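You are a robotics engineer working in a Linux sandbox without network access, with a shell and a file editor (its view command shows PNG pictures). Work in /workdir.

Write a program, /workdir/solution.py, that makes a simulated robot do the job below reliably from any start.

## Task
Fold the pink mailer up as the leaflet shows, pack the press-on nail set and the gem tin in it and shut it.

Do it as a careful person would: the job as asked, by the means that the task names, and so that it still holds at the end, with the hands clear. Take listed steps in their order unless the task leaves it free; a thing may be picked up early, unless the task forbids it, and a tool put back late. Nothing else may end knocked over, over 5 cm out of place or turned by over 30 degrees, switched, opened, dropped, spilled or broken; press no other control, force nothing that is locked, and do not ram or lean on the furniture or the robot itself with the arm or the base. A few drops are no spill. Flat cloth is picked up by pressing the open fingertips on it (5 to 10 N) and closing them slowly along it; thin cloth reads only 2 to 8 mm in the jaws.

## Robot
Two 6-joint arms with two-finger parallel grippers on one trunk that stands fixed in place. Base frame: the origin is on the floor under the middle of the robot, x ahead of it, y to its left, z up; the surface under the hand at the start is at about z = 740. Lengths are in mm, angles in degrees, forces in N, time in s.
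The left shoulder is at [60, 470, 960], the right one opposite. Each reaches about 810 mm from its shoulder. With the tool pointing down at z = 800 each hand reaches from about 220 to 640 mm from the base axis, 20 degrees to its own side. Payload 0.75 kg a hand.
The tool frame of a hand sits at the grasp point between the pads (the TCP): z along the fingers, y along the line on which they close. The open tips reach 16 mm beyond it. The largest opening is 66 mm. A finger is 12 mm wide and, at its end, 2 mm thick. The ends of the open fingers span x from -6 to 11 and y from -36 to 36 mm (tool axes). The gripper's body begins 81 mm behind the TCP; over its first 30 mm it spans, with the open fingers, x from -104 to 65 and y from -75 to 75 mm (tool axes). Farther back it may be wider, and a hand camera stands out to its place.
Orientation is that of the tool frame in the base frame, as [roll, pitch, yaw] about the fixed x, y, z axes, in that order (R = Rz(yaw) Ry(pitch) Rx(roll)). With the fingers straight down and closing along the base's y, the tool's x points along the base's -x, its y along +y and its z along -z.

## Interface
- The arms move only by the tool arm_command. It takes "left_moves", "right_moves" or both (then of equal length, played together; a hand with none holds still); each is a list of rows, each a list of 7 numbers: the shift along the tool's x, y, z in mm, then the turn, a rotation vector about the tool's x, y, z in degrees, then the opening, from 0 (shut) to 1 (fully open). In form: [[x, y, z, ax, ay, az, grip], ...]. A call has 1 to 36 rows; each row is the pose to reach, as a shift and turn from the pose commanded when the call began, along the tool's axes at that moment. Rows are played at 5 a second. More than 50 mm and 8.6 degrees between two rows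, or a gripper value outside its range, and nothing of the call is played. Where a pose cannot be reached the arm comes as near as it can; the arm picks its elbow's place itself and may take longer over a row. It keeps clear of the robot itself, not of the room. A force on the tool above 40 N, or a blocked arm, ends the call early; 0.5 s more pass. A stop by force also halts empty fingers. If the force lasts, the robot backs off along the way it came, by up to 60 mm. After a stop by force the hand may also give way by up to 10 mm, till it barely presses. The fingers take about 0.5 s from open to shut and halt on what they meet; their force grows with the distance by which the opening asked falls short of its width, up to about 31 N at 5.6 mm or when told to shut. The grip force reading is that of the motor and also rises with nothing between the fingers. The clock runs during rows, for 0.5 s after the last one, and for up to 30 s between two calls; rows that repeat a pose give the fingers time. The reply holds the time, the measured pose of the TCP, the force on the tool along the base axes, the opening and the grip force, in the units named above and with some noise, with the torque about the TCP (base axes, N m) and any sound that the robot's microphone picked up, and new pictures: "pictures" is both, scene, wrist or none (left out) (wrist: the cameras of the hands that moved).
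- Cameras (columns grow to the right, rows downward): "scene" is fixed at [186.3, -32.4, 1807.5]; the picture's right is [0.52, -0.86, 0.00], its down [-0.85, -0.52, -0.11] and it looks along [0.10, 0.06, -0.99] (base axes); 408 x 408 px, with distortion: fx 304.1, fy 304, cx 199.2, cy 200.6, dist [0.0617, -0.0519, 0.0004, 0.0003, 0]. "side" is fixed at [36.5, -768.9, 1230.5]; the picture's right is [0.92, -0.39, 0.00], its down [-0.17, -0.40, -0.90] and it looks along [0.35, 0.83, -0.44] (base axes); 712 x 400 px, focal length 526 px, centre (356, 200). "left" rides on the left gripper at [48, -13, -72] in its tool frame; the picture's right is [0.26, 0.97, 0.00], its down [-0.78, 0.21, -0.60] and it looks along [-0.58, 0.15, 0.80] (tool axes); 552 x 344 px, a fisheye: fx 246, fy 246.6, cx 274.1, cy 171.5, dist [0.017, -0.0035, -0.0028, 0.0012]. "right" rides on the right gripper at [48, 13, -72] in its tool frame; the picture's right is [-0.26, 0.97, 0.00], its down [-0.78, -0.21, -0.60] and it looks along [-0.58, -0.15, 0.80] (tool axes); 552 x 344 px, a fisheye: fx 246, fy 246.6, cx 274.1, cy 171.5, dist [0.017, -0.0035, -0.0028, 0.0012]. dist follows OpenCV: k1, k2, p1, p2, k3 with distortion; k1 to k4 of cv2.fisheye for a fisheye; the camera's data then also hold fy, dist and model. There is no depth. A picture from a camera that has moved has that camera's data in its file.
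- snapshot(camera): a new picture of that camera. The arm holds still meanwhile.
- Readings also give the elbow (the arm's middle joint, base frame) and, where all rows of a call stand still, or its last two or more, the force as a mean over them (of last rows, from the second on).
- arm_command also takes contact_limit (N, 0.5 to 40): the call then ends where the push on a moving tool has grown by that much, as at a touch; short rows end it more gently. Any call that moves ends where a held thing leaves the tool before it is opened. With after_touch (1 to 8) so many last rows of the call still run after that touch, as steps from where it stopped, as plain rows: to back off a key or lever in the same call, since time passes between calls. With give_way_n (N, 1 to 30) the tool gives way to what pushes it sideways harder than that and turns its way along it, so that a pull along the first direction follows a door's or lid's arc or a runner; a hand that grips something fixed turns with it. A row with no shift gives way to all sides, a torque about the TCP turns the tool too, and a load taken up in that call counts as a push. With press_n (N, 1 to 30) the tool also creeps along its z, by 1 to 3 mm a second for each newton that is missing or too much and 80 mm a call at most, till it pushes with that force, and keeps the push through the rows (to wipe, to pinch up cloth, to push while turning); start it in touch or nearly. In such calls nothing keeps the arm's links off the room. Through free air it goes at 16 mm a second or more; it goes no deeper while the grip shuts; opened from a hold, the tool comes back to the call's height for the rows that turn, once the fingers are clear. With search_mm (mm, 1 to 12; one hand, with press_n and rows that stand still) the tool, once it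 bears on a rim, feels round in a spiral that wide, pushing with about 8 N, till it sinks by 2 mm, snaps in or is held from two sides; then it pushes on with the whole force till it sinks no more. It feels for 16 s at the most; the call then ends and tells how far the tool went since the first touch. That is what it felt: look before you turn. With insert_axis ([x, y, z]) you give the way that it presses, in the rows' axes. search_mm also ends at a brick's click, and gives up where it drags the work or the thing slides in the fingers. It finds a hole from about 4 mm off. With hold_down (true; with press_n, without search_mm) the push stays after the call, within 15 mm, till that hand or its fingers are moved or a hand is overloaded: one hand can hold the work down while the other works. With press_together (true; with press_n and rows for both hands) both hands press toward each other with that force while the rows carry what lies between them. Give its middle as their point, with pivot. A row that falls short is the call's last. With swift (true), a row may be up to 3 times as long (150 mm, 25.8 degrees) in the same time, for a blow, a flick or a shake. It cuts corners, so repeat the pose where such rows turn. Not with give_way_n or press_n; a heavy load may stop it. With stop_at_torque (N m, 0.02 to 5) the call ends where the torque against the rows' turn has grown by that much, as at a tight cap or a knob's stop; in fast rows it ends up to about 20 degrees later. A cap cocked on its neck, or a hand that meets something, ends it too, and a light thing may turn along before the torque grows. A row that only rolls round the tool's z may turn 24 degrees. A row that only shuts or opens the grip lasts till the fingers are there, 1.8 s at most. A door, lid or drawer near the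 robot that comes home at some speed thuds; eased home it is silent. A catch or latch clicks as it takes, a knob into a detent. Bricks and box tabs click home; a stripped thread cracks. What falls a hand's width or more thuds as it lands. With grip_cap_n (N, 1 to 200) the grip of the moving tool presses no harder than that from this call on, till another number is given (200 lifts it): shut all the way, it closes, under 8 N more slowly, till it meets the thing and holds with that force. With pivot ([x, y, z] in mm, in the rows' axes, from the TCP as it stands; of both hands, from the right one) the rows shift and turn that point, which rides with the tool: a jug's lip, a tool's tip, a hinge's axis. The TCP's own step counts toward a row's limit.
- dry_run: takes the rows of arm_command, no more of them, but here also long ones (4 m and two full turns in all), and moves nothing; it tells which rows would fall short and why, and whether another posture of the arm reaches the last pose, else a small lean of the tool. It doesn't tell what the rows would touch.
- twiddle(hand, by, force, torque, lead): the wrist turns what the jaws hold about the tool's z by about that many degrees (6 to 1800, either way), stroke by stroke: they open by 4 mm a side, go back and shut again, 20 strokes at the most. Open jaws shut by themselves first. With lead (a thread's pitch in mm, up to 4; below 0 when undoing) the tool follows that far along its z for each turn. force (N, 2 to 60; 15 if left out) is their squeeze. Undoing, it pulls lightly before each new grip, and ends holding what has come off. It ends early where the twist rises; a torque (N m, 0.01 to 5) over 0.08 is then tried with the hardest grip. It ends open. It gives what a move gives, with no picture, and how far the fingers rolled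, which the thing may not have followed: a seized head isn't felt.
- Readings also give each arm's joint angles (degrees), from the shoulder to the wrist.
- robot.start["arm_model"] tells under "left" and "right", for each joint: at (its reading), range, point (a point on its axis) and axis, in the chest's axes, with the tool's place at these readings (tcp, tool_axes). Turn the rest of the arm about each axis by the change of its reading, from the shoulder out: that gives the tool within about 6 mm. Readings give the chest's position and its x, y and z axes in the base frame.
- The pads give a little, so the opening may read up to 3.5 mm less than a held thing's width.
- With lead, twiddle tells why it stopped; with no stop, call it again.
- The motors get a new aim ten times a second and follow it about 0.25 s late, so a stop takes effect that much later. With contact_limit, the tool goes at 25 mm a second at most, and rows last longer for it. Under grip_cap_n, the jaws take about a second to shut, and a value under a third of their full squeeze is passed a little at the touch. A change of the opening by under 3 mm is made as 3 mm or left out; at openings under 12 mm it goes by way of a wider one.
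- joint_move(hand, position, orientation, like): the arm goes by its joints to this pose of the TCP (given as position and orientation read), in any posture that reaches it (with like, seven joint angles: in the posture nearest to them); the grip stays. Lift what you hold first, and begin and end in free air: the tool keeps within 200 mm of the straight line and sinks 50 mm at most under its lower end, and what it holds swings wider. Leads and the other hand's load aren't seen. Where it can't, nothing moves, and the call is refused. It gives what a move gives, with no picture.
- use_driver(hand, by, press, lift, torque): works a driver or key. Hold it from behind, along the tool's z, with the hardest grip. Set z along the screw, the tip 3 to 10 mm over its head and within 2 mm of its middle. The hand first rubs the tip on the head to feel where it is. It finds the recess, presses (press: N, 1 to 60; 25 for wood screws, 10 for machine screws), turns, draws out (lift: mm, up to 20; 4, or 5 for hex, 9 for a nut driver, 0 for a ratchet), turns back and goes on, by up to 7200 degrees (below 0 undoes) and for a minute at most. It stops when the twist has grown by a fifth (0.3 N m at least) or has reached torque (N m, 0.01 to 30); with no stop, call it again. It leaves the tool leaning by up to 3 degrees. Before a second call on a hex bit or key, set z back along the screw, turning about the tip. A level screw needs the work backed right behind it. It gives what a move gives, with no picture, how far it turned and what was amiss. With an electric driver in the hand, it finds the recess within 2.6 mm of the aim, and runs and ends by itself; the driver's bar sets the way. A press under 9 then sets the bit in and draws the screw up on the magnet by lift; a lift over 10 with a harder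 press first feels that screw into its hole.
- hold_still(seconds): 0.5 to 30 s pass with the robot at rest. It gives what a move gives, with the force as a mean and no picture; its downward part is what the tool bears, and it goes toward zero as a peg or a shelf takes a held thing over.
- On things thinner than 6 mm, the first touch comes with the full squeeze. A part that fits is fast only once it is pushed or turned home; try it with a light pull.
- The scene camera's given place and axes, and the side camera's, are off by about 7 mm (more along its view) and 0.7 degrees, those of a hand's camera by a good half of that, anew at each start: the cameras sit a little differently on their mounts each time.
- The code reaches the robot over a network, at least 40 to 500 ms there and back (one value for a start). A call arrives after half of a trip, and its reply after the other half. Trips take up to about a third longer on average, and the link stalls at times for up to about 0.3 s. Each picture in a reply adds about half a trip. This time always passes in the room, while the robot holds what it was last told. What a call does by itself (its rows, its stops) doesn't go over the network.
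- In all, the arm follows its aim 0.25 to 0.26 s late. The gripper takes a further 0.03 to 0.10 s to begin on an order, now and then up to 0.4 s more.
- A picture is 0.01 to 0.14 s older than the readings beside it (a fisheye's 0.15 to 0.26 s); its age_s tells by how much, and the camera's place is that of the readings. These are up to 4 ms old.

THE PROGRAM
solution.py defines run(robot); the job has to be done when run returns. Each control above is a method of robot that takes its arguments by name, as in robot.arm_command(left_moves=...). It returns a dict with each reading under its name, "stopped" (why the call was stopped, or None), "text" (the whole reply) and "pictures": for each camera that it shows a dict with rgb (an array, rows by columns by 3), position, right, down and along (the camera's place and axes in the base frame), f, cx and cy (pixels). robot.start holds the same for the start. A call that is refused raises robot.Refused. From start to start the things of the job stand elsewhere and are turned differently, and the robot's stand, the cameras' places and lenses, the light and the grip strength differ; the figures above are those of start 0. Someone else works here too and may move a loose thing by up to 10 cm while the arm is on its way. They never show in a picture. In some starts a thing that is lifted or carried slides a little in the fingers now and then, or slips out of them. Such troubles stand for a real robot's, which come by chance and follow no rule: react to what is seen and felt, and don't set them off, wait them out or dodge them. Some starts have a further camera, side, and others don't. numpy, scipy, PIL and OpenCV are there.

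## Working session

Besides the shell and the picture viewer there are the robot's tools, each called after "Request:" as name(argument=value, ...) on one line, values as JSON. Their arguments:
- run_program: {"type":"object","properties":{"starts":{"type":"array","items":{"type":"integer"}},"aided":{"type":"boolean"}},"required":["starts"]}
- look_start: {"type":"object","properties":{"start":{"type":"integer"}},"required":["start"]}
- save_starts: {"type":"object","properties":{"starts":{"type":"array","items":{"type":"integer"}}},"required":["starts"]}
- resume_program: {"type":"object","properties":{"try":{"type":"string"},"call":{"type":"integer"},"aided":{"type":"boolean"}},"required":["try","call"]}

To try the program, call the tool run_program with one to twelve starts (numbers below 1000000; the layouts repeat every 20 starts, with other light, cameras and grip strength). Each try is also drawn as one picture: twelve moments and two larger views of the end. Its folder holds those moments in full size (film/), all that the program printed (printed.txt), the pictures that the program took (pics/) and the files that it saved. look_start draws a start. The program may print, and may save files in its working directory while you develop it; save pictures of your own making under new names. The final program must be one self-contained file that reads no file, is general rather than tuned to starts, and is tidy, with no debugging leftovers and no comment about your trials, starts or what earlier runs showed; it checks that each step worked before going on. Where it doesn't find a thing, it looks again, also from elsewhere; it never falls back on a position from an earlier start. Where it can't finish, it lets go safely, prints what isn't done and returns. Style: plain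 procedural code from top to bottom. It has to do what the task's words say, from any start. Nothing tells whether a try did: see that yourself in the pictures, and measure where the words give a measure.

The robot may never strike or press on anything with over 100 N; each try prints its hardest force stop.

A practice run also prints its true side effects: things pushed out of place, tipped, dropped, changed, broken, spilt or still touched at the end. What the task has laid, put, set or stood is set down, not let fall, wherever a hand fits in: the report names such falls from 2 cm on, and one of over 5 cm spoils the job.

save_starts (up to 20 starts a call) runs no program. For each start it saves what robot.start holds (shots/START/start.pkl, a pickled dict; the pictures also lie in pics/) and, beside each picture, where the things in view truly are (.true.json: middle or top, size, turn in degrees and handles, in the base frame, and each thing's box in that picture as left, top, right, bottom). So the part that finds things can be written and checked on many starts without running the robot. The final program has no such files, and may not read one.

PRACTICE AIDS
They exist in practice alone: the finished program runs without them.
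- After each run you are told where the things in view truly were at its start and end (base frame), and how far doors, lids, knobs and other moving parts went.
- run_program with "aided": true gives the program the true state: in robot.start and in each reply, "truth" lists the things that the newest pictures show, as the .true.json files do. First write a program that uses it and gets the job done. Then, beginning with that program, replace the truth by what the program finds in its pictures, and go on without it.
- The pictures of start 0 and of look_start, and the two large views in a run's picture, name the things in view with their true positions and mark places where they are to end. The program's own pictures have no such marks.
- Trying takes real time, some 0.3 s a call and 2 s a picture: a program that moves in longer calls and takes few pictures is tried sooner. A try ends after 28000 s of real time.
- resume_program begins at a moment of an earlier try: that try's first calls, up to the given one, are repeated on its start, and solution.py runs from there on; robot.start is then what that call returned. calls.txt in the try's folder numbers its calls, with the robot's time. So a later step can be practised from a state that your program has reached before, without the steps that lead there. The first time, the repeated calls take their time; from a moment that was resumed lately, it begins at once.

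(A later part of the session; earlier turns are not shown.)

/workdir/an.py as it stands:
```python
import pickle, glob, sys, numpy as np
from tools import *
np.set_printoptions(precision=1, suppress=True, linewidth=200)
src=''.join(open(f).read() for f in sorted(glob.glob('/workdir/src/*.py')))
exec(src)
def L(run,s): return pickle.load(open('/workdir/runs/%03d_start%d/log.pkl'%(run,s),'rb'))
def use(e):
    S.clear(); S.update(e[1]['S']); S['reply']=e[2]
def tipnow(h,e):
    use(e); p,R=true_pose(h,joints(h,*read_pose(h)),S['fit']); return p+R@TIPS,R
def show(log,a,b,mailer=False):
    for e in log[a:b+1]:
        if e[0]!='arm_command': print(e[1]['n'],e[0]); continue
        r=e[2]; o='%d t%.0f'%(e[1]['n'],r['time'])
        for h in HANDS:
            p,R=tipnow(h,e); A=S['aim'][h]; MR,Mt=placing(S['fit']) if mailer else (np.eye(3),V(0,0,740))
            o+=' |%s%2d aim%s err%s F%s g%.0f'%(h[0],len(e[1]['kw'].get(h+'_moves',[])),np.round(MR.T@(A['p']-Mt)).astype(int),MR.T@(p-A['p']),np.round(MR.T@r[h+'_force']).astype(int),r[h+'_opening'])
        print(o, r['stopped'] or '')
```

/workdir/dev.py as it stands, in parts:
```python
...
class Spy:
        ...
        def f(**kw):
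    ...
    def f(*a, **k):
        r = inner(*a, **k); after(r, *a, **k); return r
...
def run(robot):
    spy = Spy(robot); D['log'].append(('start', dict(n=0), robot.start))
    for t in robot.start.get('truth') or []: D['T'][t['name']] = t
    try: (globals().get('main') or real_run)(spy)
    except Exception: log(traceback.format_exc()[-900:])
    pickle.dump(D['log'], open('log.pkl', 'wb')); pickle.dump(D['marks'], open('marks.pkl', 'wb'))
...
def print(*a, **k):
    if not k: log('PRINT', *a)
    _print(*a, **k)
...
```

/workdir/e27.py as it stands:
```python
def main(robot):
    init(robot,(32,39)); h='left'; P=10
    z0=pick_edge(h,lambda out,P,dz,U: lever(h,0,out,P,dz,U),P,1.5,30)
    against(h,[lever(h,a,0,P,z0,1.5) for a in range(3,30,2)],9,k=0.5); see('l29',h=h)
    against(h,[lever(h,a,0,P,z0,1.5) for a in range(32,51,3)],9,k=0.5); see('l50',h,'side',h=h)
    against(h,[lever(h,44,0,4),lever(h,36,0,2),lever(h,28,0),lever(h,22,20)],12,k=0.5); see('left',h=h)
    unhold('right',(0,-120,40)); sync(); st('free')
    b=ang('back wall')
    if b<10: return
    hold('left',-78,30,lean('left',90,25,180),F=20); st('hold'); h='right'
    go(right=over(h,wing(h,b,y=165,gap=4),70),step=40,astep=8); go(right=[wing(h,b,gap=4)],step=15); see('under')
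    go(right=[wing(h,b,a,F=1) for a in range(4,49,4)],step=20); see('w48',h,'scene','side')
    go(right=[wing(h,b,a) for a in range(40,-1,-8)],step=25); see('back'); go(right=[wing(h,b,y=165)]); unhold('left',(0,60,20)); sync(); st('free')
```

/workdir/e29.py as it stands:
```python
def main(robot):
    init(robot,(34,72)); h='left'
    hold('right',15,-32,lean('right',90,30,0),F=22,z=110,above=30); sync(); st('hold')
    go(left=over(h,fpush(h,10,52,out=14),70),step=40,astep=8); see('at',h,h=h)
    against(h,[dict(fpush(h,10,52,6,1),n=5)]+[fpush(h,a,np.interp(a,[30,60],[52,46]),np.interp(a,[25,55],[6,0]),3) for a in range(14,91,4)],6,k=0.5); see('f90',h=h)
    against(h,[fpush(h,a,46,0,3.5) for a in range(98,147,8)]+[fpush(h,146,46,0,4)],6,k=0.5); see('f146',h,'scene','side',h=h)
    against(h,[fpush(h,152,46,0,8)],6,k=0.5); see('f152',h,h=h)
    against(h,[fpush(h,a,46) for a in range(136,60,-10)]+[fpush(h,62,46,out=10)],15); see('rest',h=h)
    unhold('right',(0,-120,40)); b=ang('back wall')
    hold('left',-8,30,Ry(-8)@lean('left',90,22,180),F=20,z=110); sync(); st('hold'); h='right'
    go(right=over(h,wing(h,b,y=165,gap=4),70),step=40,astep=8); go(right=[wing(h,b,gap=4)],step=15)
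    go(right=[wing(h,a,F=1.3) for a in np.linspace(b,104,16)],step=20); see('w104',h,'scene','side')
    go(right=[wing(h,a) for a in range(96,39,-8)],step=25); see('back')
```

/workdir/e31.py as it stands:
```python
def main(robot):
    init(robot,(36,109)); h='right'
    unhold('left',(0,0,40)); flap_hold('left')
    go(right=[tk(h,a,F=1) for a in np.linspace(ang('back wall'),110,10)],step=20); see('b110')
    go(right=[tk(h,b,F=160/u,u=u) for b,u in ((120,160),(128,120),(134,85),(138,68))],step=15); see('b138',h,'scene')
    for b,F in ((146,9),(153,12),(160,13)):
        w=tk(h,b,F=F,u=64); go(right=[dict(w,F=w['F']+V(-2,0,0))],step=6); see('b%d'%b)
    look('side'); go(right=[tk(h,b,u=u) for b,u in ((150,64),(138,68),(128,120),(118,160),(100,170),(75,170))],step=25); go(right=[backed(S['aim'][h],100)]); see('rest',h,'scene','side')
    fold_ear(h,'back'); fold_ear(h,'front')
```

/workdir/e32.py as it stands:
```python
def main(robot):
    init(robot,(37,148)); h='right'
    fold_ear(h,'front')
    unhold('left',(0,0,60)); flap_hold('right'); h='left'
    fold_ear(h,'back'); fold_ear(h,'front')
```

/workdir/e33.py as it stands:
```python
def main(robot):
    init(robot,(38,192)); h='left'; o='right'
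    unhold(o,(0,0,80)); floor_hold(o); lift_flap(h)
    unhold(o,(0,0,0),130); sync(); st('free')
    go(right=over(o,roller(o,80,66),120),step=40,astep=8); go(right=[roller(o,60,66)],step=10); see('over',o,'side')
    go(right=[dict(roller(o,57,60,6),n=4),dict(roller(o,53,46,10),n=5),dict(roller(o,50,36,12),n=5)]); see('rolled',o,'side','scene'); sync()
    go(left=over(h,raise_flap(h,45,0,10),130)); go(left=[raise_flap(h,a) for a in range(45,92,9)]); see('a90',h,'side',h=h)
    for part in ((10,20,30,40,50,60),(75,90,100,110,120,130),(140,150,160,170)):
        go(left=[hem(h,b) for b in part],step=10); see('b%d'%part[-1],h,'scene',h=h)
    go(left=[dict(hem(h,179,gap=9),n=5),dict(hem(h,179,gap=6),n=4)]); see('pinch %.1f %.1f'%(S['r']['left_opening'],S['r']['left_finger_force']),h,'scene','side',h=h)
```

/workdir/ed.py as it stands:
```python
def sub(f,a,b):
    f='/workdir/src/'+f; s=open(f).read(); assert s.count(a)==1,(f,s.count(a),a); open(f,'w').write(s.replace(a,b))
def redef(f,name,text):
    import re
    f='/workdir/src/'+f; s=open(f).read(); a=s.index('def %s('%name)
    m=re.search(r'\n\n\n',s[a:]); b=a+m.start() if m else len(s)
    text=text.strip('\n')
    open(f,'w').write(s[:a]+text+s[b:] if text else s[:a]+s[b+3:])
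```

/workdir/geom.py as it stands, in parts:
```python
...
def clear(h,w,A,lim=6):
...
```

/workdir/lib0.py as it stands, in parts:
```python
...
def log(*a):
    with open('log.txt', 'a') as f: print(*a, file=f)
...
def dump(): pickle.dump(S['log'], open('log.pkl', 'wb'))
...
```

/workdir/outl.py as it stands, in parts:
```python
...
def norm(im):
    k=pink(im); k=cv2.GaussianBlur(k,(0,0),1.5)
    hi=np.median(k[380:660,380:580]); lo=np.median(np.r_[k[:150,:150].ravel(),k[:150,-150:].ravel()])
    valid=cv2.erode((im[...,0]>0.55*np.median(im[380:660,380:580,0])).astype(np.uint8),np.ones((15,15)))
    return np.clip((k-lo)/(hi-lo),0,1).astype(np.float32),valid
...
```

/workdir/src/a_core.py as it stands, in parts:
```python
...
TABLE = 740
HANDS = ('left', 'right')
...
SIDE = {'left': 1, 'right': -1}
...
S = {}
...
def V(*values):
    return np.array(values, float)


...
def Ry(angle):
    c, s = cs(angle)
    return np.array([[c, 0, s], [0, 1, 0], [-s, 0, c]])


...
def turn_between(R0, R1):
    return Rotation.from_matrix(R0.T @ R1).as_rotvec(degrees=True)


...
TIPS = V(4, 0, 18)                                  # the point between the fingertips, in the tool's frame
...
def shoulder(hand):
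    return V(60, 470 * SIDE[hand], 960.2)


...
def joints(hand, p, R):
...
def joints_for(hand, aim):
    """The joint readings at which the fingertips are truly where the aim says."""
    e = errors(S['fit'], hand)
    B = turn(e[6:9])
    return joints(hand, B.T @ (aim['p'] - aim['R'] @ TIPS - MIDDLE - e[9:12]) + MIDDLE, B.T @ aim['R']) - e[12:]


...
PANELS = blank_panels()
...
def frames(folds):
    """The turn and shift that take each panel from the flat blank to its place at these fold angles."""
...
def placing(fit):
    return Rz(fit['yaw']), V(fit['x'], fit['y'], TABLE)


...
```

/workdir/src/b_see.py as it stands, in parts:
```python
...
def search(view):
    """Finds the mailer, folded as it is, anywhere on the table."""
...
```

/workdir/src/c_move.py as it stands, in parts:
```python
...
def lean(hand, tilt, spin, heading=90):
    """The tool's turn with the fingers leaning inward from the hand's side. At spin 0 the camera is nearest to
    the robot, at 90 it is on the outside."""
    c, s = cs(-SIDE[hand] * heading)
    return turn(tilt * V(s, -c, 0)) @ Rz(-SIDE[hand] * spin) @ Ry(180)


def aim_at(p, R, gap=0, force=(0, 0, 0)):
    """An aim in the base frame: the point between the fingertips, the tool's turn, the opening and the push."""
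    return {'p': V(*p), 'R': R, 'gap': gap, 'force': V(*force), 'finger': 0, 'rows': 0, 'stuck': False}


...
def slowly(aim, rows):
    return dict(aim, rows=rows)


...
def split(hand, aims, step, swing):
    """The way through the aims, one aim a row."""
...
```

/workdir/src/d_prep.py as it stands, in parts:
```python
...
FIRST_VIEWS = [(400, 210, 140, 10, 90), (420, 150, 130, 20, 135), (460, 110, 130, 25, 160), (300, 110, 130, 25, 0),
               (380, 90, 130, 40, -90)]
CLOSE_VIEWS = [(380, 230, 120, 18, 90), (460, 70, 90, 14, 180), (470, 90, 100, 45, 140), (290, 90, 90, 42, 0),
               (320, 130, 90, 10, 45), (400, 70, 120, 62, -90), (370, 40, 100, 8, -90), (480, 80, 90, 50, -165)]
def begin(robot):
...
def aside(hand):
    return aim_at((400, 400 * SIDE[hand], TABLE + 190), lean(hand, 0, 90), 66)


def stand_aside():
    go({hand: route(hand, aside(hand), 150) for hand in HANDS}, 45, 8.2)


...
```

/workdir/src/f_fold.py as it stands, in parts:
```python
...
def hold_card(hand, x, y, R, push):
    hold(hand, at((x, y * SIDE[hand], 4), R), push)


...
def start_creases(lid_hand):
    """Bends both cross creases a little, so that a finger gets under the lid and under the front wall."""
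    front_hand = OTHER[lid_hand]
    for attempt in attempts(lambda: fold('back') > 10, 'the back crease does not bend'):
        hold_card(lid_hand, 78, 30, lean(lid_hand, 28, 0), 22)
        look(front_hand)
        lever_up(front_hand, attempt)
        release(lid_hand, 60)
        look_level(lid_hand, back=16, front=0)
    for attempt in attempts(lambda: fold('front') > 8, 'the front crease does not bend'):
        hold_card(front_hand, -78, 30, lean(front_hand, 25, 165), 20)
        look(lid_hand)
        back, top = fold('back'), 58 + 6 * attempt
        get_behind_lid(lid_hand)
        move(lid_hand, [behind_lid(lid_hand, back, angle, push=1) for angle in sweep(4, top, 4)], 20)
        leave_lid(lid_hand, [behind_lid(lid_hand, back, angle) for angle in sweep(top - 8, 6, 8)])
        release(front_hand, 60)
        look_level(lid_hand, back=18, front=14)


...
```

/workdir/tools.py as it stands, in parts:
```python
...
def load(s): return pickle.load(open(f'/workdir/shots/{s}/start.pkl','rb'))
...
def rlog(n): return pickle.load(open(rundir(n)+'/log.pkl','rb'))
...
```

```bash
cd /workdir && cat > lg <<'E'
#!/usr/bin/env python3
import sys,glob,re
drop=sys.argv[2] if len(sys.argv)>2 and sys.argv[2] else 'NOTHING'
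first=int(sys.argv[3]) if len(sys.argv)>3 else 0
for d in sorted(glob.glob('/workdir/runs/%s*'%(sys.argv[1]+('' if '_' in sys.argv[1] else '_start')))):
    print('==',d.split('/')[-1]); out=[]; last=None
    for l in open(d+'/log.txt'):
        l=l.rstrip(); l=re.sub(r' s\(.*','',l); l=re.sub(r'\(the readings are from.*|stopped in |\(1 is at the shoulder\)| on the tool passed its limit','',l)
        n=l.split(' ')[0]
        if re.search(drop,l) or (n.isdigit() and int(n)<first) or re.match(r'\s+[~^]+$',l): continue
        k=re.sub(r'[\d.]+','',l)[:52] if 'SHORT' in l else None
        if k and k==last: out[-1][1]+=1; continue
        last=k; out.append([l[:200],1])
    if len(out)>70: out=out[:40]+[['...',1]]+out[-30:]
    for l,n in out: print(l+(' x%d'%n if n>1 else ''))
E
grep -n "\-78" e*.py lib*.py | cut -c1-230 | head; grep -n "def lean\|def ori\|def RR\|def Rt" -A4 lib0.py lib1.py lib2.py | head -30; cat geom.py | head -50
python -c "
from an import *
l=L(51,11); show(l,121,124,1); show(l,128,130,1)
for n in (122,123,127,128): print(l[n][2]['left_joint angles'],l[n][2]['left_position'],l[n][2]['left_orientation'],l[n][2]['right_joint angles'])"
```

```text
e10.py:16:    lift_edge('right',-78,-1,85,48,50,tag='fear')
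e27.py:10:    hold('left',-78,30,lean('left',90,25,180),F=20); st('hold'); h='right'
e7.py:4:    def arc(a,r,F=0): c,s=cs(a); return W((-78,-85-r*c,1.5+r*s),R,1,-1,F=(0,F*c,-F*s))
exec(open('/workdir/lib0.py').read()); exec(open('/workdir/mail.py').read())
import cv2
def boxpts(x,y,z,d=6):
    g=[np.linspace(a,b,max(2,int((b-a)/d)+1)) for a,b in (x,y,z)]
    P=np.stack(np.meshgrid(*g,indexing='ij'),-1).reshape(-1,3)
    return P[(np.isin(P[:,0],x))|(np.isin(P[:,1],y))|(np.isin(P[:,2],z))]
def fingerpts():
    o=[]
    for z in np.r_[np.arange(18,-10,-3),np.arange(-12,-72,-5)]:
        x0=np.interp(-z,[-18,45,72],[-1,-32,-30]); x1=np.interp(-z,[-18,45,72],[9,27,22]); t=np.interp(-z,[-18,30,50,72],[4,22,27,30])
        o.append(boxpts((x0,x1),(0,t),(z,z+1e-3),5))
    P=np.vstack(o); 
    k=[]
    for z in np.unique(P[:,2].round(1)):
        Q=P[P[:,2].round(1)==z]; k.append(Q[(Q[:,0]==Q[:,0].min())|(Q[:,0]==Q[:,0].max())|(Q[:,1]==0)|(Q[:,1]==Q[:,1].max())])
    return np.unique(np.vstack(k).round(1),axis=0)
FP=fingerpts()
BODY={'rail':boxpts((-30,20),(-77,77),(-96,-70)),'d405':boxpts((-104,-30),(-21,21),(-125,-86)),'motor':boxpts((-30,30),(-25,25),(-200,-96),10)}
def handpts(h,p,R,g):
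    """p: point between the tips"""
    tcp=p-R@V(4,0,18); o=dict(BODY); o['eye']=boxpts((20,62),tuple(SG[h]*13+np.array([-14,14.])),(-87,-66))
    for f in (1,-1):
        P=FP*[1,f,1]+[0,f*g*33,0]; o['tip%+d'%f]=P[P[:,2]>8]; o['fin%+d'%f]=P[P[:,2]<=8]
    return {k:v@R.T+tcp for k,v in o.items()}
def polyd(P,poly):
    a=np.array(poly,float); b=np.roll(a,-1,0); e=b-a; w=P[:,None]-a[None]
    t=np.clip((w*e).sum(-1)/(e*e).sum(-1),0,1); d=np.linalg.norm(w-t[...,None]*e,axis=-1).min(1)
    c=((a[:,1]>P[:,None,1])!=(b[:,1]>P[:,None,1]))&(P[:,None,0]<a[:,0]+(P[:,None,1]-a[:,1])*e[:,0]/np.where(e[:,1]==0,1e-9,e[:,1]))
    return np.where(c.sum(1)%2==1,0,d)
def pname(n): return n if isinstance(n,str) else n[0]+'RL'[n[1]>0]
def clear(h,w,A,lim=6):
    MR,Mt=S['M']; H=handpts(h,w['p'],w['R'],w['g']); out=[]
    for k,P in H.items():
        z=P[:,2].min()-740
        if z<lim and k[:3]!='tip' and k[:3]!='fin' or z<-1.5: out.append('%s/table %.0f'%(k,z))
        d=np.hypot(np.maximum(P[:,0]-184,0),np.maximum(P[:,2]-833,0)).min()
        if d<15: out.append('%s/stand %.0f'%(k,d))
        Q=(P-Mt)@MR
        for n in PANELS:
            R,t=panel(n,A); L=(Q-t)@R-[0,0,1.5]; m=abs(L[:,2])<lim+2
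            if m.any():
                d=np.hypot(polyd(L[m,:2],PANELS[n][3]),np.maximum(abs(L[m,2])-1.5,0)).min()
                if d<lim: out.append('%s/%s %.0f'%(k,pname(n),d))
    return out
def hh(wl,wr):
    from scipy.spatial import cKDTree
    a=np.vstack(list(handpts('left',wl['p'],wl['R'],wl['g']).values())); b=np.vstack(list(handpts('right',wr['p'],wr['R'],wr['g']).values()))
    return cKDTree(a).query(b)[0].min()
def check(h,w,A,tag='',other=None,lim=5):
    q=ik(h,w['p']-w['R']@V(4,0,18),w['R']); p,R=fk(h,q); e=np.linalg.norm(p+R@V(4,0,18)-w['p'])
121 t277 |l 0 aim[ -2 240 135] err[-1.2 -1.   1. ] F[ 7 -5 -1] g66 |r 9 aim[ 15 -92  64] err[-0.5 -2.5 -2.6] F[ 6  6 -5] g0 
122 t281 |l19 aim[-78  30  26] err[-0.2 -1.4  2.8] F[ 1 -2  4] g0 |r 0 aim[ 15 -92  64] err[-0.8 -3.3 -2.4] F[ 5  4 -5] g0 
123 t284 |l10 aim[-78  30   4] err[-4.   0.7 -3.5] F[ 2 -2 18] g0 |r 0 aim[ 15 -92  64] err[-0.8 -3.4 -2.1] F[ 5  4 -4] g0 
124 t287 |l 0 aim[-78  30   4] err[-4.1  0.7 -3.4] F[ 1 -1 17] g0 |r14 aim[   0 -240  135] err[-1.9 -1.  -0.1] F[ 7  6 -2] g66 
128 t292 |l 0 aim[-79  29   4] err[-4.1  0.8 -3.4] F[ 2 -2 16] g0 |r 6 aim[223 -58  14] err[ -2.9 -57.9  -2.1] F[-17  -7   6] g0 
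129 t292 |l 4 aim[-79  29   4] err[-4.   0.8 -3.4] F[ 5 -7 30] g0 |r 4 aim[223 -58  14] err[ -2.1 -52.8  -3.6] F[-10  -3   3] g0 
130 t293 |l 3 aim[-79  29   4] err[-4.   0.8 -3.4] F[ 5 -7 30] g0 |r 3 aim[223 -58  14] err[ -4.  -48.6  -3.2] F[-15  -5   5] g0 
[56.2, 34.0, 0.0, 100.1, 27.7, 27.9, -130.0] [302.7, 28.8, 784.2] [156.6, 6.0, 15.1] [38.8, 31.3, 0.0, 99.1, 35.0, 37.2, 9.8]
[56.2, 37.6, 0.0, 100.2, 31.5, 25.7, -134.7] [298.7, 31.0, 756.0] [157.2, 6.5, 14.3] [38.8, 31.3, 0.0, 99.1, 35.0, 37.2, 9.8]
[56.2, 37.6, 0.0, 100.2, 31.5, 25.8, -134.7] [298.7, 31.1, 756.1] [157.3, 6.6, 14.3] [16.3, 69.3, 0.0, 48.0, 59.7, 62.3, -103.9]
[56.2, 37.6, 0.0, 100.2, 31.5, 25.9, -134.7] [298.7, 31.1, 756.1] [157.3, 6.6, 14.3] [18.7, 70.6, 0.0, 44.9, 59.7, 61.5, -101.5]
```

```bash
cd /workdir && python -c "
from tools import *
for j in load(0)['arm_model']['right']['joints']: print(j['range'],end=' ')
for n in (27,28,30,33,36,40,43,45,46):
    l=rlog(n); t=[t for e in l for t in e[2].get('truth') or [] if t['name']=='pink mailer']
    if t: print(n,t[0]['centre'][:2],t[0]['yaw']+90,t[-1]['centre'][:2],t[-1]['yaw']+90)
"; sed -n 8,16p e27.py | cut -c1-260
cat > fake.py <<'E'
"""runs the sequence on an ideal robot and records every aim"""
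import glob, copy, numpy as np
from scipy.spatial import cKDTree
np.set_printoptions(precision=1, suppress=True, linewidth=200)
exec(''.join(open(f).read() for f in sorted(glob.glob('/workdir/src/*.py'))))
def boxpts(x,y,z,d=7):
    g=[np.linspace(a,b,max(2,int((b-a)/d)+1)) for a,b in (x,y,z)]
    P=np.stack(np.meshgrid(*g,indexing='ij'),-1).reshape(-1,3)
    return P[(np.isin(P[:,0],x))|(np.isin(P[:,1],y))|(np.isin(P[:,2],z))]
def fingerpts():
    o=[]
    for z in np.r_[np.arange(18,-10,-4),np.arange(-12,-72,-6)]:
        x0=np.interp(-z,[-18,45,72],[-1,-32,-30]); x1=np.interp(-z,[-18,45,72],[9,27,22]); t=np.interp(-z,[-18,30,50,72],[4,22,27,30])
        Q=boxpts((x0,x1),(0,t),(z,z+1e-3),6); o.append(Q[(Q[:,0]==x0)|(Q[:,0]==x1)|(Q[:,1]==0)|(Q[:,1]==t)])
    return np.unique(np.vstack(o).round(1),axis=0)
FP=fingerpts()
BODY={'rail':boxpts((-30,20),(-77,77),(-96,-70)),'d405':boxpts((-104,-30),(-21,21),(-125,-86)),'motor':boxpts((-30,30),(-25,25),(-200,-96),12)}
def handpts(h,a):
    p,R=a['p'],a['R']; tcp=p-R@TIPS; o=dict(BODY); o['eye']=boxpts((20,62),tuple(-SIDE[h]*13+np.array([-14,14.])),(-87,-66))
    o['fin']=np.vstack([FP*[1,f,1]+[0,f*a['gap']/2,0] for f in (1,-1)])
    return {k:v@R.T+tcp for k,v in o.items()}
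def polyd(P,poly):
    a=np.array(poly,float); b=np.roll(a,-1,0); e=b-a; w=P[:,None]-a[None]
    t=np.clip((w*e).sum(-1)/(e*e).sum(-1),0,1); d=np.linalg.norm(w-t[...,None]*e,axis=-1).min(1)
    c=((a[:,1]>P[:,None,1])!=(b[:,1]>P[:,None,1]))&(P[:,None,0]<a[:,0]+(P[:,None,1]-a[:,1])*e[:,0]/np.where(e[:,1]==0,1e-9,e[:,1]))
    return np.where(c.sum(1)%2==1,0,d)
def panel_clear(h,a,fit,lim=8):
    MR,Mt=placing(fit); out={}; F=frames(fit)
    for k,P in handpts(h,a).items():
        Q=(P-Mt)@MR
        for n in PANELS:
            R,t=F[n]; L=(Q-t)@R-[0,0,1.5]; m=abs(L[:,2])<lim+2
            if m.any():
                d=np.hypot(polyd(L[m,:2],PANELS[n][3]),np.maximum(abs(L[m,2])-1.5,0)).min()
                if d<lim: out[k+'/'+n]=d
    return out
REC=[]
import inspect
def command(hand, aim, real=command):
    r=real(hand,aim); return r
def go(plans, step=30, swing=7, carrying=False, **options):
    names=[f.function for f in inspect.stack(0)[1:] if f.filename=='<string>' and f.function[0]!='<' and f.function not in('move','persist','run','against')][::-1]
    ways = {hand: split(hand, plans.get(hand, [slowly(S['aim'][hand], 1)]), step, swing) for hand in HANDS}
    for i in range(max(map(len, ways.values()))):
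        aims={h:w[min(i,len(w)-1)] for h,w in ways.items()}
        cmd={h:command(h,aims[h]) for h in HANDS}
        REC.append(dict(tag='.'.join(names),step=S['step'],aims=aims,cmd=cmd,fit={k:v for k,v in S['fit'].items() if isinstance(k,str)},moving=list(plans),free=step==45))
    if 'release' in names and 'fold_side' in names and S.get('tab'): S['clicks']+=1; S['tab']=0
def take(c): return None
def measure(views,expected):
    S['fit'].update(expected)
    if any('inner' in k for k in expected) and list(expected.values())[1]==88: S['tab']=1
    return True
def tip_height(hand): return max(1,S['aim'][hand]['p'][2]-TABLE)
def anchor(hand): pass
def holds(h,i): return True
def find_item(view,item,near,within,top=0): return V(*near[:2]),0
def spot(item): stand_aside(); return (V(320,-340),0) if item=='nail set' else (V(320,320),0)
def record(pose,lid_hand):
    REC.clear(); S.clear()
    S.update(robot=None,clicks=0,bent=[],packed={},adrift=set(),told={},drag={h:np.zeros(6) for h in HANDS},reply={'left_opening':66,'right_opening':66},fit=dict(zip(('x','y','yaw'),pose)))
    S['fit'].update({k:0 for k in itertools.product(('scene',*HANDS),range(18))})
    S['aim']={h:aside(h) for h in HANDS}; S['joints']={h:joints_for(h,S['aim'][h]) for h in HANDS}; S['lid hand']=lid_hand
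    g=globals(); g['begin']=lambda r:None
    def lay_out(): pass
    def persist(step,*a): S['step']=step.__name__+''.join(' '+str(x)[0] for x in a); step(*a)
    g['lay_out']=lay_out; g['persist']=persist; g['print']=lambda *a:None
    class Rb: Refused=KeyboardInterrupt
    run(Rb); del g['print']
    return list(REC)
def margins(r,h):
    p,R,gap=r['cmd'][h]; q=joints(h,p,R); w=np.linalg.norm(p-R[:,2]*199.75-shoulder(h))
    P=np.vstack(list(handpts(h,dict(p=p+R@TIPS,R=R,gap=gap)).values()))
    return {'q2':(72-q[1])*4,'reach':595-w,'roll':(175-abs(q[5]))*3,'q4':(175-abs(q[3]))*3,'q5':min(q[4]-5,110-q[4])*3,'q3':(150-q[2])*3,'stand':np.hypot(np.maximum(P[:,0]-184,0),np.maximum(P[:,2]-843,0)).min()}
def limits(rec,lim=12):
    W={}
    for r in rec:
        for h in r['moving']:
            for k,v in margins(r,h).items():
                key=(r['step'],h[0],k)
                if v<lim and v<W.get(key,(99,))[0]: W[key]=(v,r['tag'].split('.',1)[-1])
    return W
def showlim(W):
    for k,v in W.items(): print('  ',*k,'%.0f'%v[0],v[1])
E
python -c "
from fake import *
rec=record((385,0,0),'right'); print(len(rec)); showlim(limits(rec))"
```

```text
    b=ang('back wall')
    if b<10: return
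    hold('left',-78,30,lean('left',90,25,180),F=20); st('hold'); h='right'
    go(right=over(h,wing(h,b,y=165,gap=4),70),step=40,astep=8); go(right=[wing(h,b,gap=4)],step=15); see('under')
    go(right=[wing(h,b,a,F=1) for a in range(4,49,4)],step=20); see('w48',h,'scene','side')
    go(right=[wing(h,b,a) for a in range(40,-1,-8)],step=25); see('back'); go(right=[wing(h,b,y=165)]); unhold('left',(0,60,20)); sync(); st('free')
3247
   start_creases r l stand 1 hold_card.hold
   start_creases r r q2 -29 get_behind_lid
   start_creases r r reach -6 get_behind_lid
   raise_front l l stand 8 push_front.travel
   raise_back r r q2 -23 get_behind_lid
   raise_back r r reach -4 get_behind_lid
   fold_ears l l stand 0 fold_ears
   fold_ears r r stand 0 fold_earsTraceback (most recent call last):
  File "<string>", line 3, in <module>
    for j in load(0)['arm_model']['right']['joints']: print(j['range'],end=' ')
             ~~~~~~~~~~~~~~~~~~~~~~~~~~~~~^^^^^^^^^^
KeyError: 'joints'
```

```bash
cd /workdir && python -c "
from tools import *
m=load(0)['arm_model']['right']; print([(k,v if k=='range' else '') for k,v in m.items()] if isinstance(m,dict) else m)
for n in (27,28,30,33,36,40,43,45,46):
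    l=rlog(n); t=[t for e in l for t in e[2].get('truth') or [] if t['name']=='pink mailer']
    if t: print(n,t[0]['centre'][:2],t[0]['yaw']+90,t[-1]['centre'][:2],t[-1]['yaw']+90)
"; grep -n "^def wing" -A3 lib5.py | cut -c1-260
```

```text
[('at', ''), ('range', [[-175.0, 175.0], [-104.0, 70.0], [0.0, 0.0], [2.0, 178.0], [-175.0, 175.0], [-105.0, 126.0], [-175.0, 175.0]]), ('point', ''), ('axis', ''), ('slides', ''), ('tcp', ''), ('tool_axes', '')]
27 [370.0, 9.0] 7.0 [375.0, 10.0] 5.0
28 [370.0, 9.0] 7.0 [371.0, 9.0] 7.0
30 [380.0, -14.0] -6.0 [410.0, -14.0] -19.0
33 [381.0, -13.0] -6.0 [383.0, -12.0] -7.0
36 [387.0, -6.0] -6.0 [387.0, -5.0] -6.0
40 [388.0, -4.0] -6.0 [390.0, -1.0] -4.0
43 [391.0, 4.0] -5.0 [367.0, 12.0] -14.0
45 [391.0, 10.0] -5.0 [394.0, 9.0] -5.0
46 [394.0, 10.0] -5.0 [394.0, 9.0] -5.0
6:def wing(h, b, a=0, gap=0, F=0, y=112, t=55):
7-    """shut fingers under the lid's wing; b: back crease, a: front crease"""
8-    p = hinged(-51.5, a, on('lid', {'back': b}, (170, side(h) * y, -np.interp(a + b, [30, 90], [20, 8]) - gap)))
9-    return W(p, lean(h, 90, t, 90), 0, F=Ry(-a - b) @ V(0, 0, F))
```

```bash
cd /workdir && grep -n "wing(\|def lid\|lidp\|def back\|def tuckp" e28.py e29.py e30.py e31.py e32.py e33.py lib5.py | cut -c1-330 | head -20
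```

```text
e29.py:11:    go(right=over(h,wing(h,b,y=165,gap=4),70),step=40,astep=8); go(right=[wing(h,b,gap=4)],step=15)
e29.py:12:    go(right=[wing(h,a,F=1.3) for a in np.linspace(b,104,16)],step=20); see('w104',h,'scene','side')
e29.py:13:    go(right=[wing(h,a) for a in range(96,39,-8)],step=25); see('back')
lib5.py:6:def wing(h, b, a=0, gap=0, F=0, y=112, t=55):
```

```bash
cd /workdir && sed -n 1,30p lib5.py | cut -c1-250; for n in 29 30 31 32 33; do echo "-- e$n"; grep -v "^ *#" e$n.py | sed -n 2,22p | cut -c1-210; done | head -70
```

```text
def hinged(x0, a, p):
    """point p of the blank turned by a about the cross crease at x0 (positive lifts the lid's end)"""
    c = V(x0, 0, 1.5); return Ry(-a) @ (V(*p) - c) + c
def lever(h, a, out=0, P=0, dz=0, U=0):
    return W(hinged(51.5, -a, (-111 - out, side(h) * 30, 1)) + V(0, 0, dz), Ry(-9) @ lean(h, 90, 0, -90), 1, -SG[h], F=Ry(a) @ V(P, 0, U))
def wing(h, b, a=0, gap=0, F=0, y=112, t=55):
    """shut fingers under the lid's wing; b: back crease, a: front crease"""
    p = hinged(-51.5, a, on('lid', {'back': b}, (170, side(h) * y, -np.interp(a + b, [30, 90], [20, 8]) - gap)))
    return W(p, lean(h, 90, t, 90), 0, F=Ry(-a - b) @ V(0, 0, F))
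def fpush(h, a, r=44, P=0, F=0, y=None):
    Rw, t = panel('front', {'front': a})
    p = Rw @ V(-111, side(h) * (y or np.interp(a, [50, 110], [30, 45])), 0) + t; T = np.interp(a, [50, 140], [12, 10])
    d = (59.5 - r) * (V(cs(T)[1], 0, -cs(T)[0]) if a < 90 - T else Rw[:, 0])
    return W(p + d, Ry(-T) @ lean(h, 90, np.interp(a, [40, 110], [0, 22]), -90), np.interp(a, [110, 140], [1, 0.6]), -SG[h], F=Rw @ V(P, 0, F))
def unhold(h, out=(0, 0, 0), up=60):
    a = S['aim'][h]; go(**{h: [dict(shifted(a, (0, 0, 0)), n=4), shifted(a, (0, 0, 15)), shifted(a, V(0, 0, up) + out)]}, step=20)
def away(h, x=0, y=200, z=120, tilt=20):
    go(**{h: over(h, W((x, side(h) * y, z), lean(h, 90, tilt), 0), z)}, step=45, astep=8)
def pick_edge(h, e, P, U, z=60):
    """e(out, P, dz, U): the fingertip at the edge"""
    go(**{h: over(h, e(7, 0, 14, 0), z)}, step=40, astep=8)
    go(**{h: [e(7, 0, -3, 0)]}, step=4); z0 = tip(h)[2] - 1; log('down', tip(h))
    against(h, [dict(e(0, P, z0 - 2, 0), n=6, stuck=1)], k=0.5); log('edge', tip(h))
    against(h, [dict(e(0, P, z0 + 4, U), n=9)], k=0.5); log('up', tip(h)); return z0
def hold(h, x, y, R, F=14, z=60, g=0, above=15):
    w = W((x, y, 4), R, g)
    go(**{h: over(h, shifted(w, (0, 0, above)), z)}, step=40, astep=8)
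    go(**{h: [w, pushing(w, (0, 0, -F))]}, step=10)
def fpush(h, a, r=44, P=0, F=0, out=0):
    Rw, t = panel('front', {'front': a})
-- e29
    init(robot,(34,72)); h='left'
    hold('right',15,-32,lean('right',90,30,0),F=22,z=110,above=30); sync(); st('hold')
    go(left=over(h,fpush(h,10,52,out=14),70),step=40,astep=8); see('at',h,h=h)
    against(h,[dict(fpush(h,10,52,6,1),n=5)]+[fpush(h,a,np.interp(a,[30,60],[52,46]),np.interp(a,[25,55],[6,0]),3) for a in range(14,91,4)],6,k=0.5); see('f90',h=h)
    against(h,[fpush(h,a,46,0,3.5) for a in range(98,147,8)]+[fpush(h,146,46,0,4)],6,k=0.5); see('f146',h,'scene','side',h=h)
    against(h,[fpush(h,152,46,0,8)],6,k=0.5); see('f152',h,h=h)
    against(h,[fpush(h,a,46) for a in range(136,60,-10)]+[fpush(h,62,46,out=10)],15); see('rest',h=h)
    unhold('right',(0,-120,40)); b=ang('back wall')
    hold('left',-8,30,Ry(-8)@lean('left',90,22,180),F=20,z=110); sync(); st('hold'); h='right'
    go(right=over(h,wing(h,b,y=165,gap=4),70),step=40,astep=8); go(right=[wing(h,b,gap=4)],step=15)
    go(right=[wing(h,a,F=1.3) for a in np.linspace(b,104,16)],step=20); see('w104',h,'scene','side')
    go(right=[wing(h,a) for a in range(96,39,-8)],step=25); see('back')
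-- e30
    init(robot,(35,87)); h='left'
    against(h,[fpush(h,158,48,0,9)],6,k=0.5); see('f158',h,h=h)
    against(h,[fpush(h,164,48,0,10)],6,k=0.5); see('f164',h,'side',h=h)
    against(h,[fpush(h,a,46) for a in range(146,70,-10)]+[fpush(h,72,46,out=10)],15); see('rest',h,'side',h=h)
    unhold('right',(0,-120,40)); b=ang('back wall')
    hold('left',-8,30,Ry(-8)@lean('left',90,22,180),F=20,z=110); sync(); st('hold'); h='right'
    w=tk(h,b,gap=4); go(right=over(h,shifted(w,(0,-85,0)),70),step=40,astep=8); go(right=[w],step=15)
    go(right=[tk(h,a,F=1) for a in np.linspace(b,106,16)],step=20); see('w104',h,'scene','side')
    go(right=[tk(h,a) for a in range(96,39,-8)],step=25); see('back')
    unhold('left',(0,0,40)); hold('left',-22,134,lean('left',90,35,0),F=22,z=100); sync(); st('hold')
    go(right=[tk(h,a,F=1) for a in np.linspace(ang('back wall'),110,10)],step=20); see('b110')
    go(right=[tk(h,b,F=160/u,u=u) for b,u in ((120,160),(128,120),(134,80),(138,56))],step=15); see('b138',h,'scene','side')
    for b,F in ((148,6),(156,8),(163,10)):
        go(right=[tk(h,b,F=F,u=52)],step=6); see('b%d'%b)
    look('side'); go(right=[tk(h,b,u=u) for b,u in ((150,52),(138,60),(128,120),(118,160),(100,170),(70,170))],step=25); see('rest',h,'scene','side')
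-- e31
    init(robot,(36,109)); h='right'
    unhold('left',(0,0,40)); flap_hold('left')
    go(right=[tk(h,a,F=1) for a in np.linspace(ang('back wall'),110,10)],step=20); see('b110')
    go(right=[tk(h,b,F=160/u,u=u) for b,u in ((120,160),(128,120),(134,85),(138,68))],step=15); see('b138',h,'scene')
    for b,F in ((146,9),(153,12),(160,13)):
        w=tk(h,b,F=F,u=64); go(right=[dict(w,F=w['F']+V(-2,0,0))],step=6); see('b%d'%b)
    look('side'); go(right=[tk(h,b,u=u) for b,u in ((150,64),(138,68),(128,120),(118,160),(100,170),(75,170))],step=25); go(right=[backed(S['aim'][h],100)]); see('rest',h,'scene','side')
    fold_ear(h,'back'); fold_ear(h,'front')
-- e32
    init(robot,(37,148)); h='right'
    fold_ear(h,'front')
    unhold('left',(0,0,60)); flap_hold('right'); h='left'
    fold_ear(h,'back'); fold_ear(h,'front')
-- e33
    init(robot,(38,192)); h='left'; o='right'
    unhold(o,(0,0,80)); floor_hold(o); lift_flap(h)
    unhold(o,(0,0,0),130); sync(); st('free')
    go(right=over(o,roller(o,80,66),120),step=40,astep=8); go(right=[roller(o,60,66)],step=10); see('over',o,'side')
    go(right=[dict(roller(o,57,60,6),n=4),dict(roller(o,53,46,10),n=5),dict(roller(o,50,36,12),n=5)]); see('rolled',o,'side','scene'); sync()
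    go(left=over(h,raise_flap(h,45,0,10),130)); go(left=[raise_flap(h,a) for a in range(45,92,9)]); see('a90',h,'side',h=h)
    for part in ((10,20,30,40,50,60),(75,90,100,110,120,130),(140,150,160,170)):
        go(left=[hem(h,b) for b in part],step=10); see('b%d'%part[-1],h,'scene',h=h)
    go(left=[dict(hem(h,179,gap=9),n=5),dict(hem(h,179,gap=6),n=4)]); see('pinch %.1f %.1f'%(S['r']['left_opening'],S['r']['left_finger_force']),h,'scene','side',h=h)
```

```bash
cd /workdir && tail -5 runs/035*/log.txt 2>/dev/null | cut -c1-260; grep -n "^def tk" -A5 lib5.py | cut -c1-260; python - <<'E'
from fake import *
import re
def worst(pose,lh,steps):
    W=limits([r for r in record(pose,lh) if r['step'].split()[0] in steps][::2],20)
    return {('%s %s'%(k[0][:9],k[2])):int(v[0]) for k,v in W.items()}
for pose in ((385,-20,-6),(375,-20,-6),(375,-30,-10),(375,0,-10),(375,-40,0),(365,-20,-6)):
    print(pose,worst(pose,'right',('start_creases','raise_front','raise_back')))
E
```

```text
87 f152 L(-12 43 31)e(-0 -2 7)F(-11 6 15) | fw=147 bw=16 lfe=-28 rfe=-28 | (387 -6 741) -96.0 
90 rest L(-87 35 40)e(1 2 -1)F(4 -4 -1) | fw=84 bw=16 lfe=-11 rfe=-11 | (387 -6 741) -96.0 
95 hold L(-10 30 4)e(-0 2 0)F(-3 1 22) R(13 -164 103)e(1 -4 -1)F(4 3 -4) | fw=83 bw=16 lfe=-11 rfe=-11 | (387 -6 741) -96.0 
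101 w104 R(32 -114 116)e(-0 -2 -3)F(8 3 -5) | fw=83 bw=13 lfe=-11 rfe=-11 | (388 -5 741) -96.0 
104 back R(156 -114 62)e(1 -2 -1)F(-9 -3 3) | fw=83 bw=13 lfe=-11 rfe=-11 rlw=16 | (388 -5 741) -96.0 
34:def tk(h, b, a=0, gap=0, F=0, u=170, t=None):
35-    """shut fingers behind the lid, u from the back crease; b: back crease, a: front crease"""
36-    c = a + b; t = t or np.interp(c, [20, 60, 100, 135], [57, 62, 62, 30])
37-    p = hinged(-51.5, a, on('lid', {'back': b}, (51.5 + u, side(h) * np.interp(c, [100, 130], [58, 50]), np.interp(c, [10, 50, 90, 120, 135], [-24, -16, -10, -5, -1]) - gap)))
38-    return W(p, lean(h, np.interp(c, [50, 120], [90, 102]), t, 90), 0, F=Ry(-c) @ V(0, 0, F))
39-def ear(h, wall, a, e, gap=0, F=1.1, r=35, u=24):
(385, -20, -6) {'start_cre stand': 9, 'raise_fro stand': 16}
(375, -20, -6) {'start_cre stand': 0, 'raise_fro stand': 0}
(375, -30, -10) {'start_cre stand': 6, 'raise_fro stand': 3}
(375, 0, -10) {'start_cre stand': 7, 'raise_fro stand': 3}
(375, -40, 0) {'start_cre stand': 0, 'start_cre q2': 14, 'raise_fro stand': 5, 'raise_bac q2': 13, 'raise_bac reach': 19}
(365, -20, -6) {'start_cre stand': 0, 'raise_fro stand': 0}
```

```bash
cd /workdir && cat > x2.py <<'E'
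def main(robot):
    begin(robot); stand_aside(); out=[]
    for hand in HANDS:
      for name,R,y,z in (('d405',lean(hand,0,180),30,5),('d405',lean(hand,55,180,102),120,15),('d405',lean(hand,55,180,102),200,50),('d405',lean(hand,0,180),300,5),('rail',Ry(-12)@lean(hand,0,-90),30,5),('rail',Ry(-12)@lean(hand,0,-90),30,25),('eye',lean(hand,35,0),120,5)):
        p0,R0=S['told'][hand]; rows=[]; ps=[]
        for x in range(340,195,-5):
            p=V(x,y*SIDE[hand],740+z)-R@TIPS; ps.append((p,R))
            rows.append([*map(float,[*R0.T@(p-p0),*turn_between(R0,R),1.0])])
        r=robot.dry_run(**{hand+'_moves':rows}); out.append((hand,name,ps,r['text']))
    pickle.dump(out,open('probe.pkl','wb'))
E
./mk x2.py
```

```text
(no output)
```

Request:
run_program(starts=[5], aided=true)

```text
start 5: the program ran to its end; ended at 7 s after 15 calls; force stops 0; side effects: none; picture: runs/052_start5/film.png
truly, at the start (base frame, mm): pink mailer middle [382.0, -37.0, 741.0], turned -143.0 degrees; press-on nail set middle [324.0, -354.0, 748.0], turned 29.0 degrees; pink mailer inside top [385.0, -40.0, 743.0], turned -143.0 degrees; gem tin middle [337.0, 281.0, 748.0], turned -107.0 degrees; pink mailer front wall middle [333.0, 27.0, 741.0], turned to 0.0 degrees (shut 90.0, open 0.0); pink mailer left front ear middle [420.0, 91.0, 741.0], turned to -0.0 degrees (shut 90.0, open 0.0); pink mailer left outer wall middle [476.0, 34.0, 741.0], turned to -0.0 degrees (shut 90.0, open 0.0); pink mailer right front ear middle [248.0, -38.0, 741.0], turned to -0.0 degrees (shut 90.0, open 0.0); pink mailer right lid wing middle [401.0, -225.0, 741.0], turned to 0.0 degrees (shut 90.0, open 0.0); pink mailer right back ear middle [345.0, -165.0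, 741.0], turned to 0.0 degrees (shut 90.0, open 0.0); pink mailer left wall top middle [502.0, 54.0, 741.0], turned to -0.0 degrees (shut 90.0, open 0.0); pink mailer left inner wall middle [528.0, 73.0, 741.0], turned to -0.0 degrees (shut 90.0, open 0.0); pink mailer right outer wall middle [288.0, -108.0, 741.0], turned to -0.0 degrees (shut 90.0, open 0.0); pink mailer lid middle [479.0, -165.0, 741.0], turned to -0.0 degrees (shut 90.0, open 0.0); pink mailer back wall middle [431.0, -102.0, 741.0], turned to -0.0 degrees (shut 90.0, open 0.0); pink mailer right wall top middle [262.0, -128.0, 741.0], turned to -0.0 degrees (shut 90.0, open 0.0)
truly, at the end (base frame, mm): pink mailer middle [382.0, -37.0, 741.0], turned -143.0 degrees; press-on nail set middle [324.0, -354.0, 748.0], turned 29.0 degrees; pink mailer inside top [385.0, -40.0, 743.0], turned -143.0 degrees; gem tin middle [337.0, 281.0, 748.0], turned -107.0 degrees; pink mailer right lid wing middle [401.0, -225.0, 741.0], turned to 0.0 degrees (shut 90.0, open 0.0); pink mailer tuck flap middle [525.0, -225.0, 741.0], turned to -0.0 degrees (shut 90.0, open 0.0); purple towel middle [618.0, 514.0, 763.0], its own corners [[540.0, 578.0, 743.0], [612.0, 461.0, 742.0], [729.0, 457.0, 743.0], [584.0, 596.0, 751.0]], 25% lying open; pink mailer right back ear middle [345.0, -165.0, 741.0], turned to 0.0 degrees (shut 90.0, open 0.0); pink mailer lid middle [479.0, -165.0, 741.0], turned to -0.0 degrees (shut 90.0, open 0.0); pink mailer right inner wall middle [236.0, -147.0, 741.0], turned to -0.0 degrees (shut 90.0, open 0.0); pink mailer back wall middle [431.0, -102.0, 741.0], turned to -0.0 degrees (shut 90.0, open 0.0); pink mailer right wall top middle [262.0, -128.0, 741.0], turned to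 -0.0 degrees (shut 90.0, open 0.0); pink mailer left front ear middle [420.0, 91.0, 741.0], turned to -0.0 degrees (shut 90.0, open 0.0); pink mailer right outer wall middle [288.0, -108.0, 741.0], turned to -0.0 degrees (shut 90.0, open 0.0); pink mailer left lid wing middle [558.0, -106.0, 741.0], turned to 0.0 degrees (shut 90.0, open 0.0); pink mailer left inner wall middle [528.0, 73.0, 741.0], turned to -0.0 degrees (shut 90.0, open 0.0)
truly, parts that move: pink mailer front wall turns from 90 (shut) to 0 (open) degrees: 0 at the start, 0 to 0 on the way, 0 at the end; pink mailer left front ear turns from 90 (shut) to 0 (open) degrees: -0 at the start, -0 to -0 on the way, -0 at the end; pink mailer left outer wall turns from 90 (shut) to 0 (open) degrees: -0 at the start, -0 to -0 on the way, -0 at the end; pink mailer right front ear turns from 90 (shut) to 0 (open) degrees: -0 at the start, -0 to -0 on the way, -0 at the end; pink mailer right lid wing turns from 90 (shut) to 0 (open) degrees: 0 at the start, 0 to 0 on the way, 0 at the end; pink mailer right back ear turns from 90 (shut) to 0 (open) degrees: 0 at the start, 0 to 0 on the way, 0 at the end; pink mailer left wall top turns from 90 (shut) to 0 (open) degrees: -0 at the start, -0 to -0 on the way, -0 at the end; pink mailer left inner wall turns from 90 (shut) to 0 (open) degrees: -0 at the start, -0 to -0 on the way, -0 at the end
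```

```bash
cd /workdir && cat runs/052*/log.txt | cut -c1-200 | tail -5; python - <<'E'
from fake import *
import pickle,re
for hand,name,ps,text in pickle.load(open(glob.glob('runs/052*/probe.pkl')[0],'rb')):
    m=re.search(r"row (\d+): the arm would meet[^;]*; short by ([\d.]+)",text)
    if not m: print(hand,name,text[:160]); continue
    p,R=ps[int(m[1])-1]; H=handpts(hand,dict(p=p+R@TIPS,R=R,gap=66)); P=np.vstack(list(H.values()))
    d=np.hypot(np.maximum(P[:,0]-175,0),np.maximum(P[:,2]-833,0)); i=d.argmin()
    print(hand,name,'tip',p+R@TIPS,'short',m[2],'nearest',P[i],'d %.0f'%d[i])
E
```

```text
left d405 tip [200.  30. 745.] short 5.0 nearest [166. 107. 833.] d 0
left d405 left hand would fall short: row 1, 2, 3, 4, 5, 6, 7, 8, 9, 10, 11, 12, 13, 14, 15, 16, 17, 18, 19, 20, 21, 22, 23, 24, 25, 26, 27, 28, 29 (row 1: joint 6 at its
left d405 left hand would fall short: row 1, 2, 3, 4, 5, 6, 7, 8, 9, 10, 11, 12, 13, 14, 15, 16, 17, 18, 19, 20, 21, 22, 23, 24, 25, 26, 27, 28, 29 (row 1: joint 6 at its
left d405 tip [200. 300. 745.] short 5.0 nearest [166. 377. 833.] d 0
left rail tip [260.  30. 745.] short 8.0 nearest [171.4  64.  825. ] d 0
left rail tip [245.  30. 765.] short 3.0 nearest [173.1  65.8 817.2] d 0
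left eye tip [225. 120. 745.] short 6.0 nearest [174.  146.1 829.3] d 0
right d405 tip [200. -30. 745.] short 5.0 nearest [166.  47. 833.] d 0
right d405 right hand would fall short: row 1, 2, 3, 4, 5, 6, 7, 8, 9, 10, 11, 12, 13, 14, 15, 16, 17, 18, 19, 20, 21, 22, 23, 24, 25, 26, 27, 28, 29 (row 1: joint 6 at it
right d405 right hand would fall short: row 1, 2, 3, 4, 5, 6, 7, 8, 9, 10, 11, 12, 13, 14, 15, 16, 17, 18, 19, 20, 21, 22, 23, 24, 25, 26, 27, 28, 29 (row 1: joint 6 at it
right d405 tip [ 200. -300.  745.] short 4.0 nearest [ 166. -223.  833.] d 0
right rail right hand would fall short: row 1, 2, 3, 4, 5, 6, 7, 8, 9, 10, 11, 12, 13, 14, 15, 16, 17, 18, 19, 20, 21, 22, 23, 24, 25, 26, 27, 28, 29 (row 1: joint 6 at it
right rail right hand would fall short: row 1, 2, 3, 4, 5, 6, 7, 8, 9, 10, 11, 12, 13, 14, 15, 16, 17, 18, 19, 20, 21, 22, 23, 24, 25, 26, 27, 28, 29 (row 1: joint 6 at it
right eye tip [ 225. -120.  745.] short 6.0 nearest [ 174.  -181.   830.4] d 0cat: 'runs/052*/log.txt': No such file or directory
```

```bash
cd /workdir && sed -i "s/P\[:,0\]-184,0),np.maximum(P\[:,2\]-843,0)/P[:,0]-179,0),np.maximum(P[:,2]-837,0)/; s/(72-q\[1\])/(70-q[1])/; s/110-q\[4\]/126-q[4]/; s/(150-q\[2\])/(178-q[2])/" fake.py && python - <<'E'
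from ed import *
sub('f_fold.py',"hold_card(front_hand, -78, 30, lean(front_hand, 25, 165), 20)","hold_card(front_hand, -78, 30, Ry(-8) @ lean(front_hand, 25, 90), 20)")
E
python - <<'E'
from fake import *
rec=record((385,-20,-6),'right'); W={}
for r in rec:
    for h in r['moving']:
        q=joints(h,*r['cmd'][h][:2]); W.setdefault((r['step'],h[0]),[]).append(q)
for k,v in W.items(): v=np.array(v); print(*k,v.min(0).round().astype(int),v.max(0).round().astype(int))
showlim(limits(rec,20))
S['fit'].update(x=385,y=0,yaw=0)
print([int(joints_for('left',aim_at((x,y,740+z),lean('left',t,s)))[5]) for x,y,z,t,s in FIRST_VIEWS+CLOSE_VIEWS])
E
```

```text
start_creases r r [  10    2   55    0   28 -118] [ 43  65 119  74  68  30]
start_creases r l [ 12   2  62 -11  20 -78] [ 65  44 113  30  72 155]
raise_front l r [37 21 93 31 28 12] [ 44  44 106  45  39  28]
raise_front l l [ 29  16  81 -14  30 -76] [ 67  43 102  19  61 160]
raise_back r l [  23   16   84   14   30 -152] [ 52  46 116  76  57 -17]
raise_back r r [  10    4   56   16   36 -119] [ 45  65 119  82  62  17]
fold_ears l r [ 22   4 119  16  30 -65] [ 32  34 134 100  48 -21]
fold_ears l l [ 22  16  61  16  35 -76] [ 43  62 121 115  70 169]
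fold_ears r l [ 23  16 102  16  36 -76] [ 32  41 116  76  56 -17]
fold_ears r r [ 18   4  86  16  35 -66] [ 46  52 135 139  59 157]
stand_upright r l [ 23  19 108  58  36 -39] [ 32  41 116  76  49 -17]
stand_upright r r [  13    4   89  -10   29 -118] [ 59  35 119  82  62 161]
fold_side l F r [  19    4   88    1   27 -157] [ 54  42 132 126  54 -65]
fold_side l F l [  23   14   77  -10   31 -157] [ 55  46 115 104  60 -26]
fold_side r T l [  23   16   77    5   33 -141] [ 55  48 115 104  59 -75]
fold_side r T r [  20    4   88  -12   24 -157] [ 54  41 132 125  56 -65]
pack n l [ 12   1 100   0  56 -78] [ 30  17 110  17  69 -74]
pack n r [  12    0   65  -30   38 -113] [ 61  51 124  17  76  20]
pack g l [  12   -2   55  -32   29 -127] [ 62  56 135  17  77 -65]
pack g r [ 12   0 109   0  48 -78] [ 29   5 119  17  69 -64]
fold_tuck r l [ 14  16  89  16  56 -76] [ 32  45 102  94  72  50]
fold_tuck r r [ 28 -10  69 -37  36 -66] [ 65  34 121  27  55  -7]
fold_wing l r [ 16   4 116  16  41 -66] [ 35  34 135 111  56  35]
fold_wing l l [ 17  11  89  16  30 -76] [ 38  41 128 121  63  60]
fold_wing r l [ 20  16  99  16  45 -76] [ 36  41 116  91  62  48]
fold_wing r r [ 13   1 110  16  29 -66] [ 40  30 144 152  56  50]
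shut r l [ 28  16  98  16  39 -76] [ 37  36 105  59  57  -8]
shut r r [ 28  -2  76 -40  37 -66] [ 69  38 119  17  61  12]
   start_creases r r q2 18 get_behind_lid
   raise_front l l stand 16 push_front.travel
   fold_ears l l roll 18 travel
   fold_ears r r stand 0 fold_ears
[-61, -111, -138, 28, 86, -74, -143, -150, -25, -1, 46, 139, 146]
```

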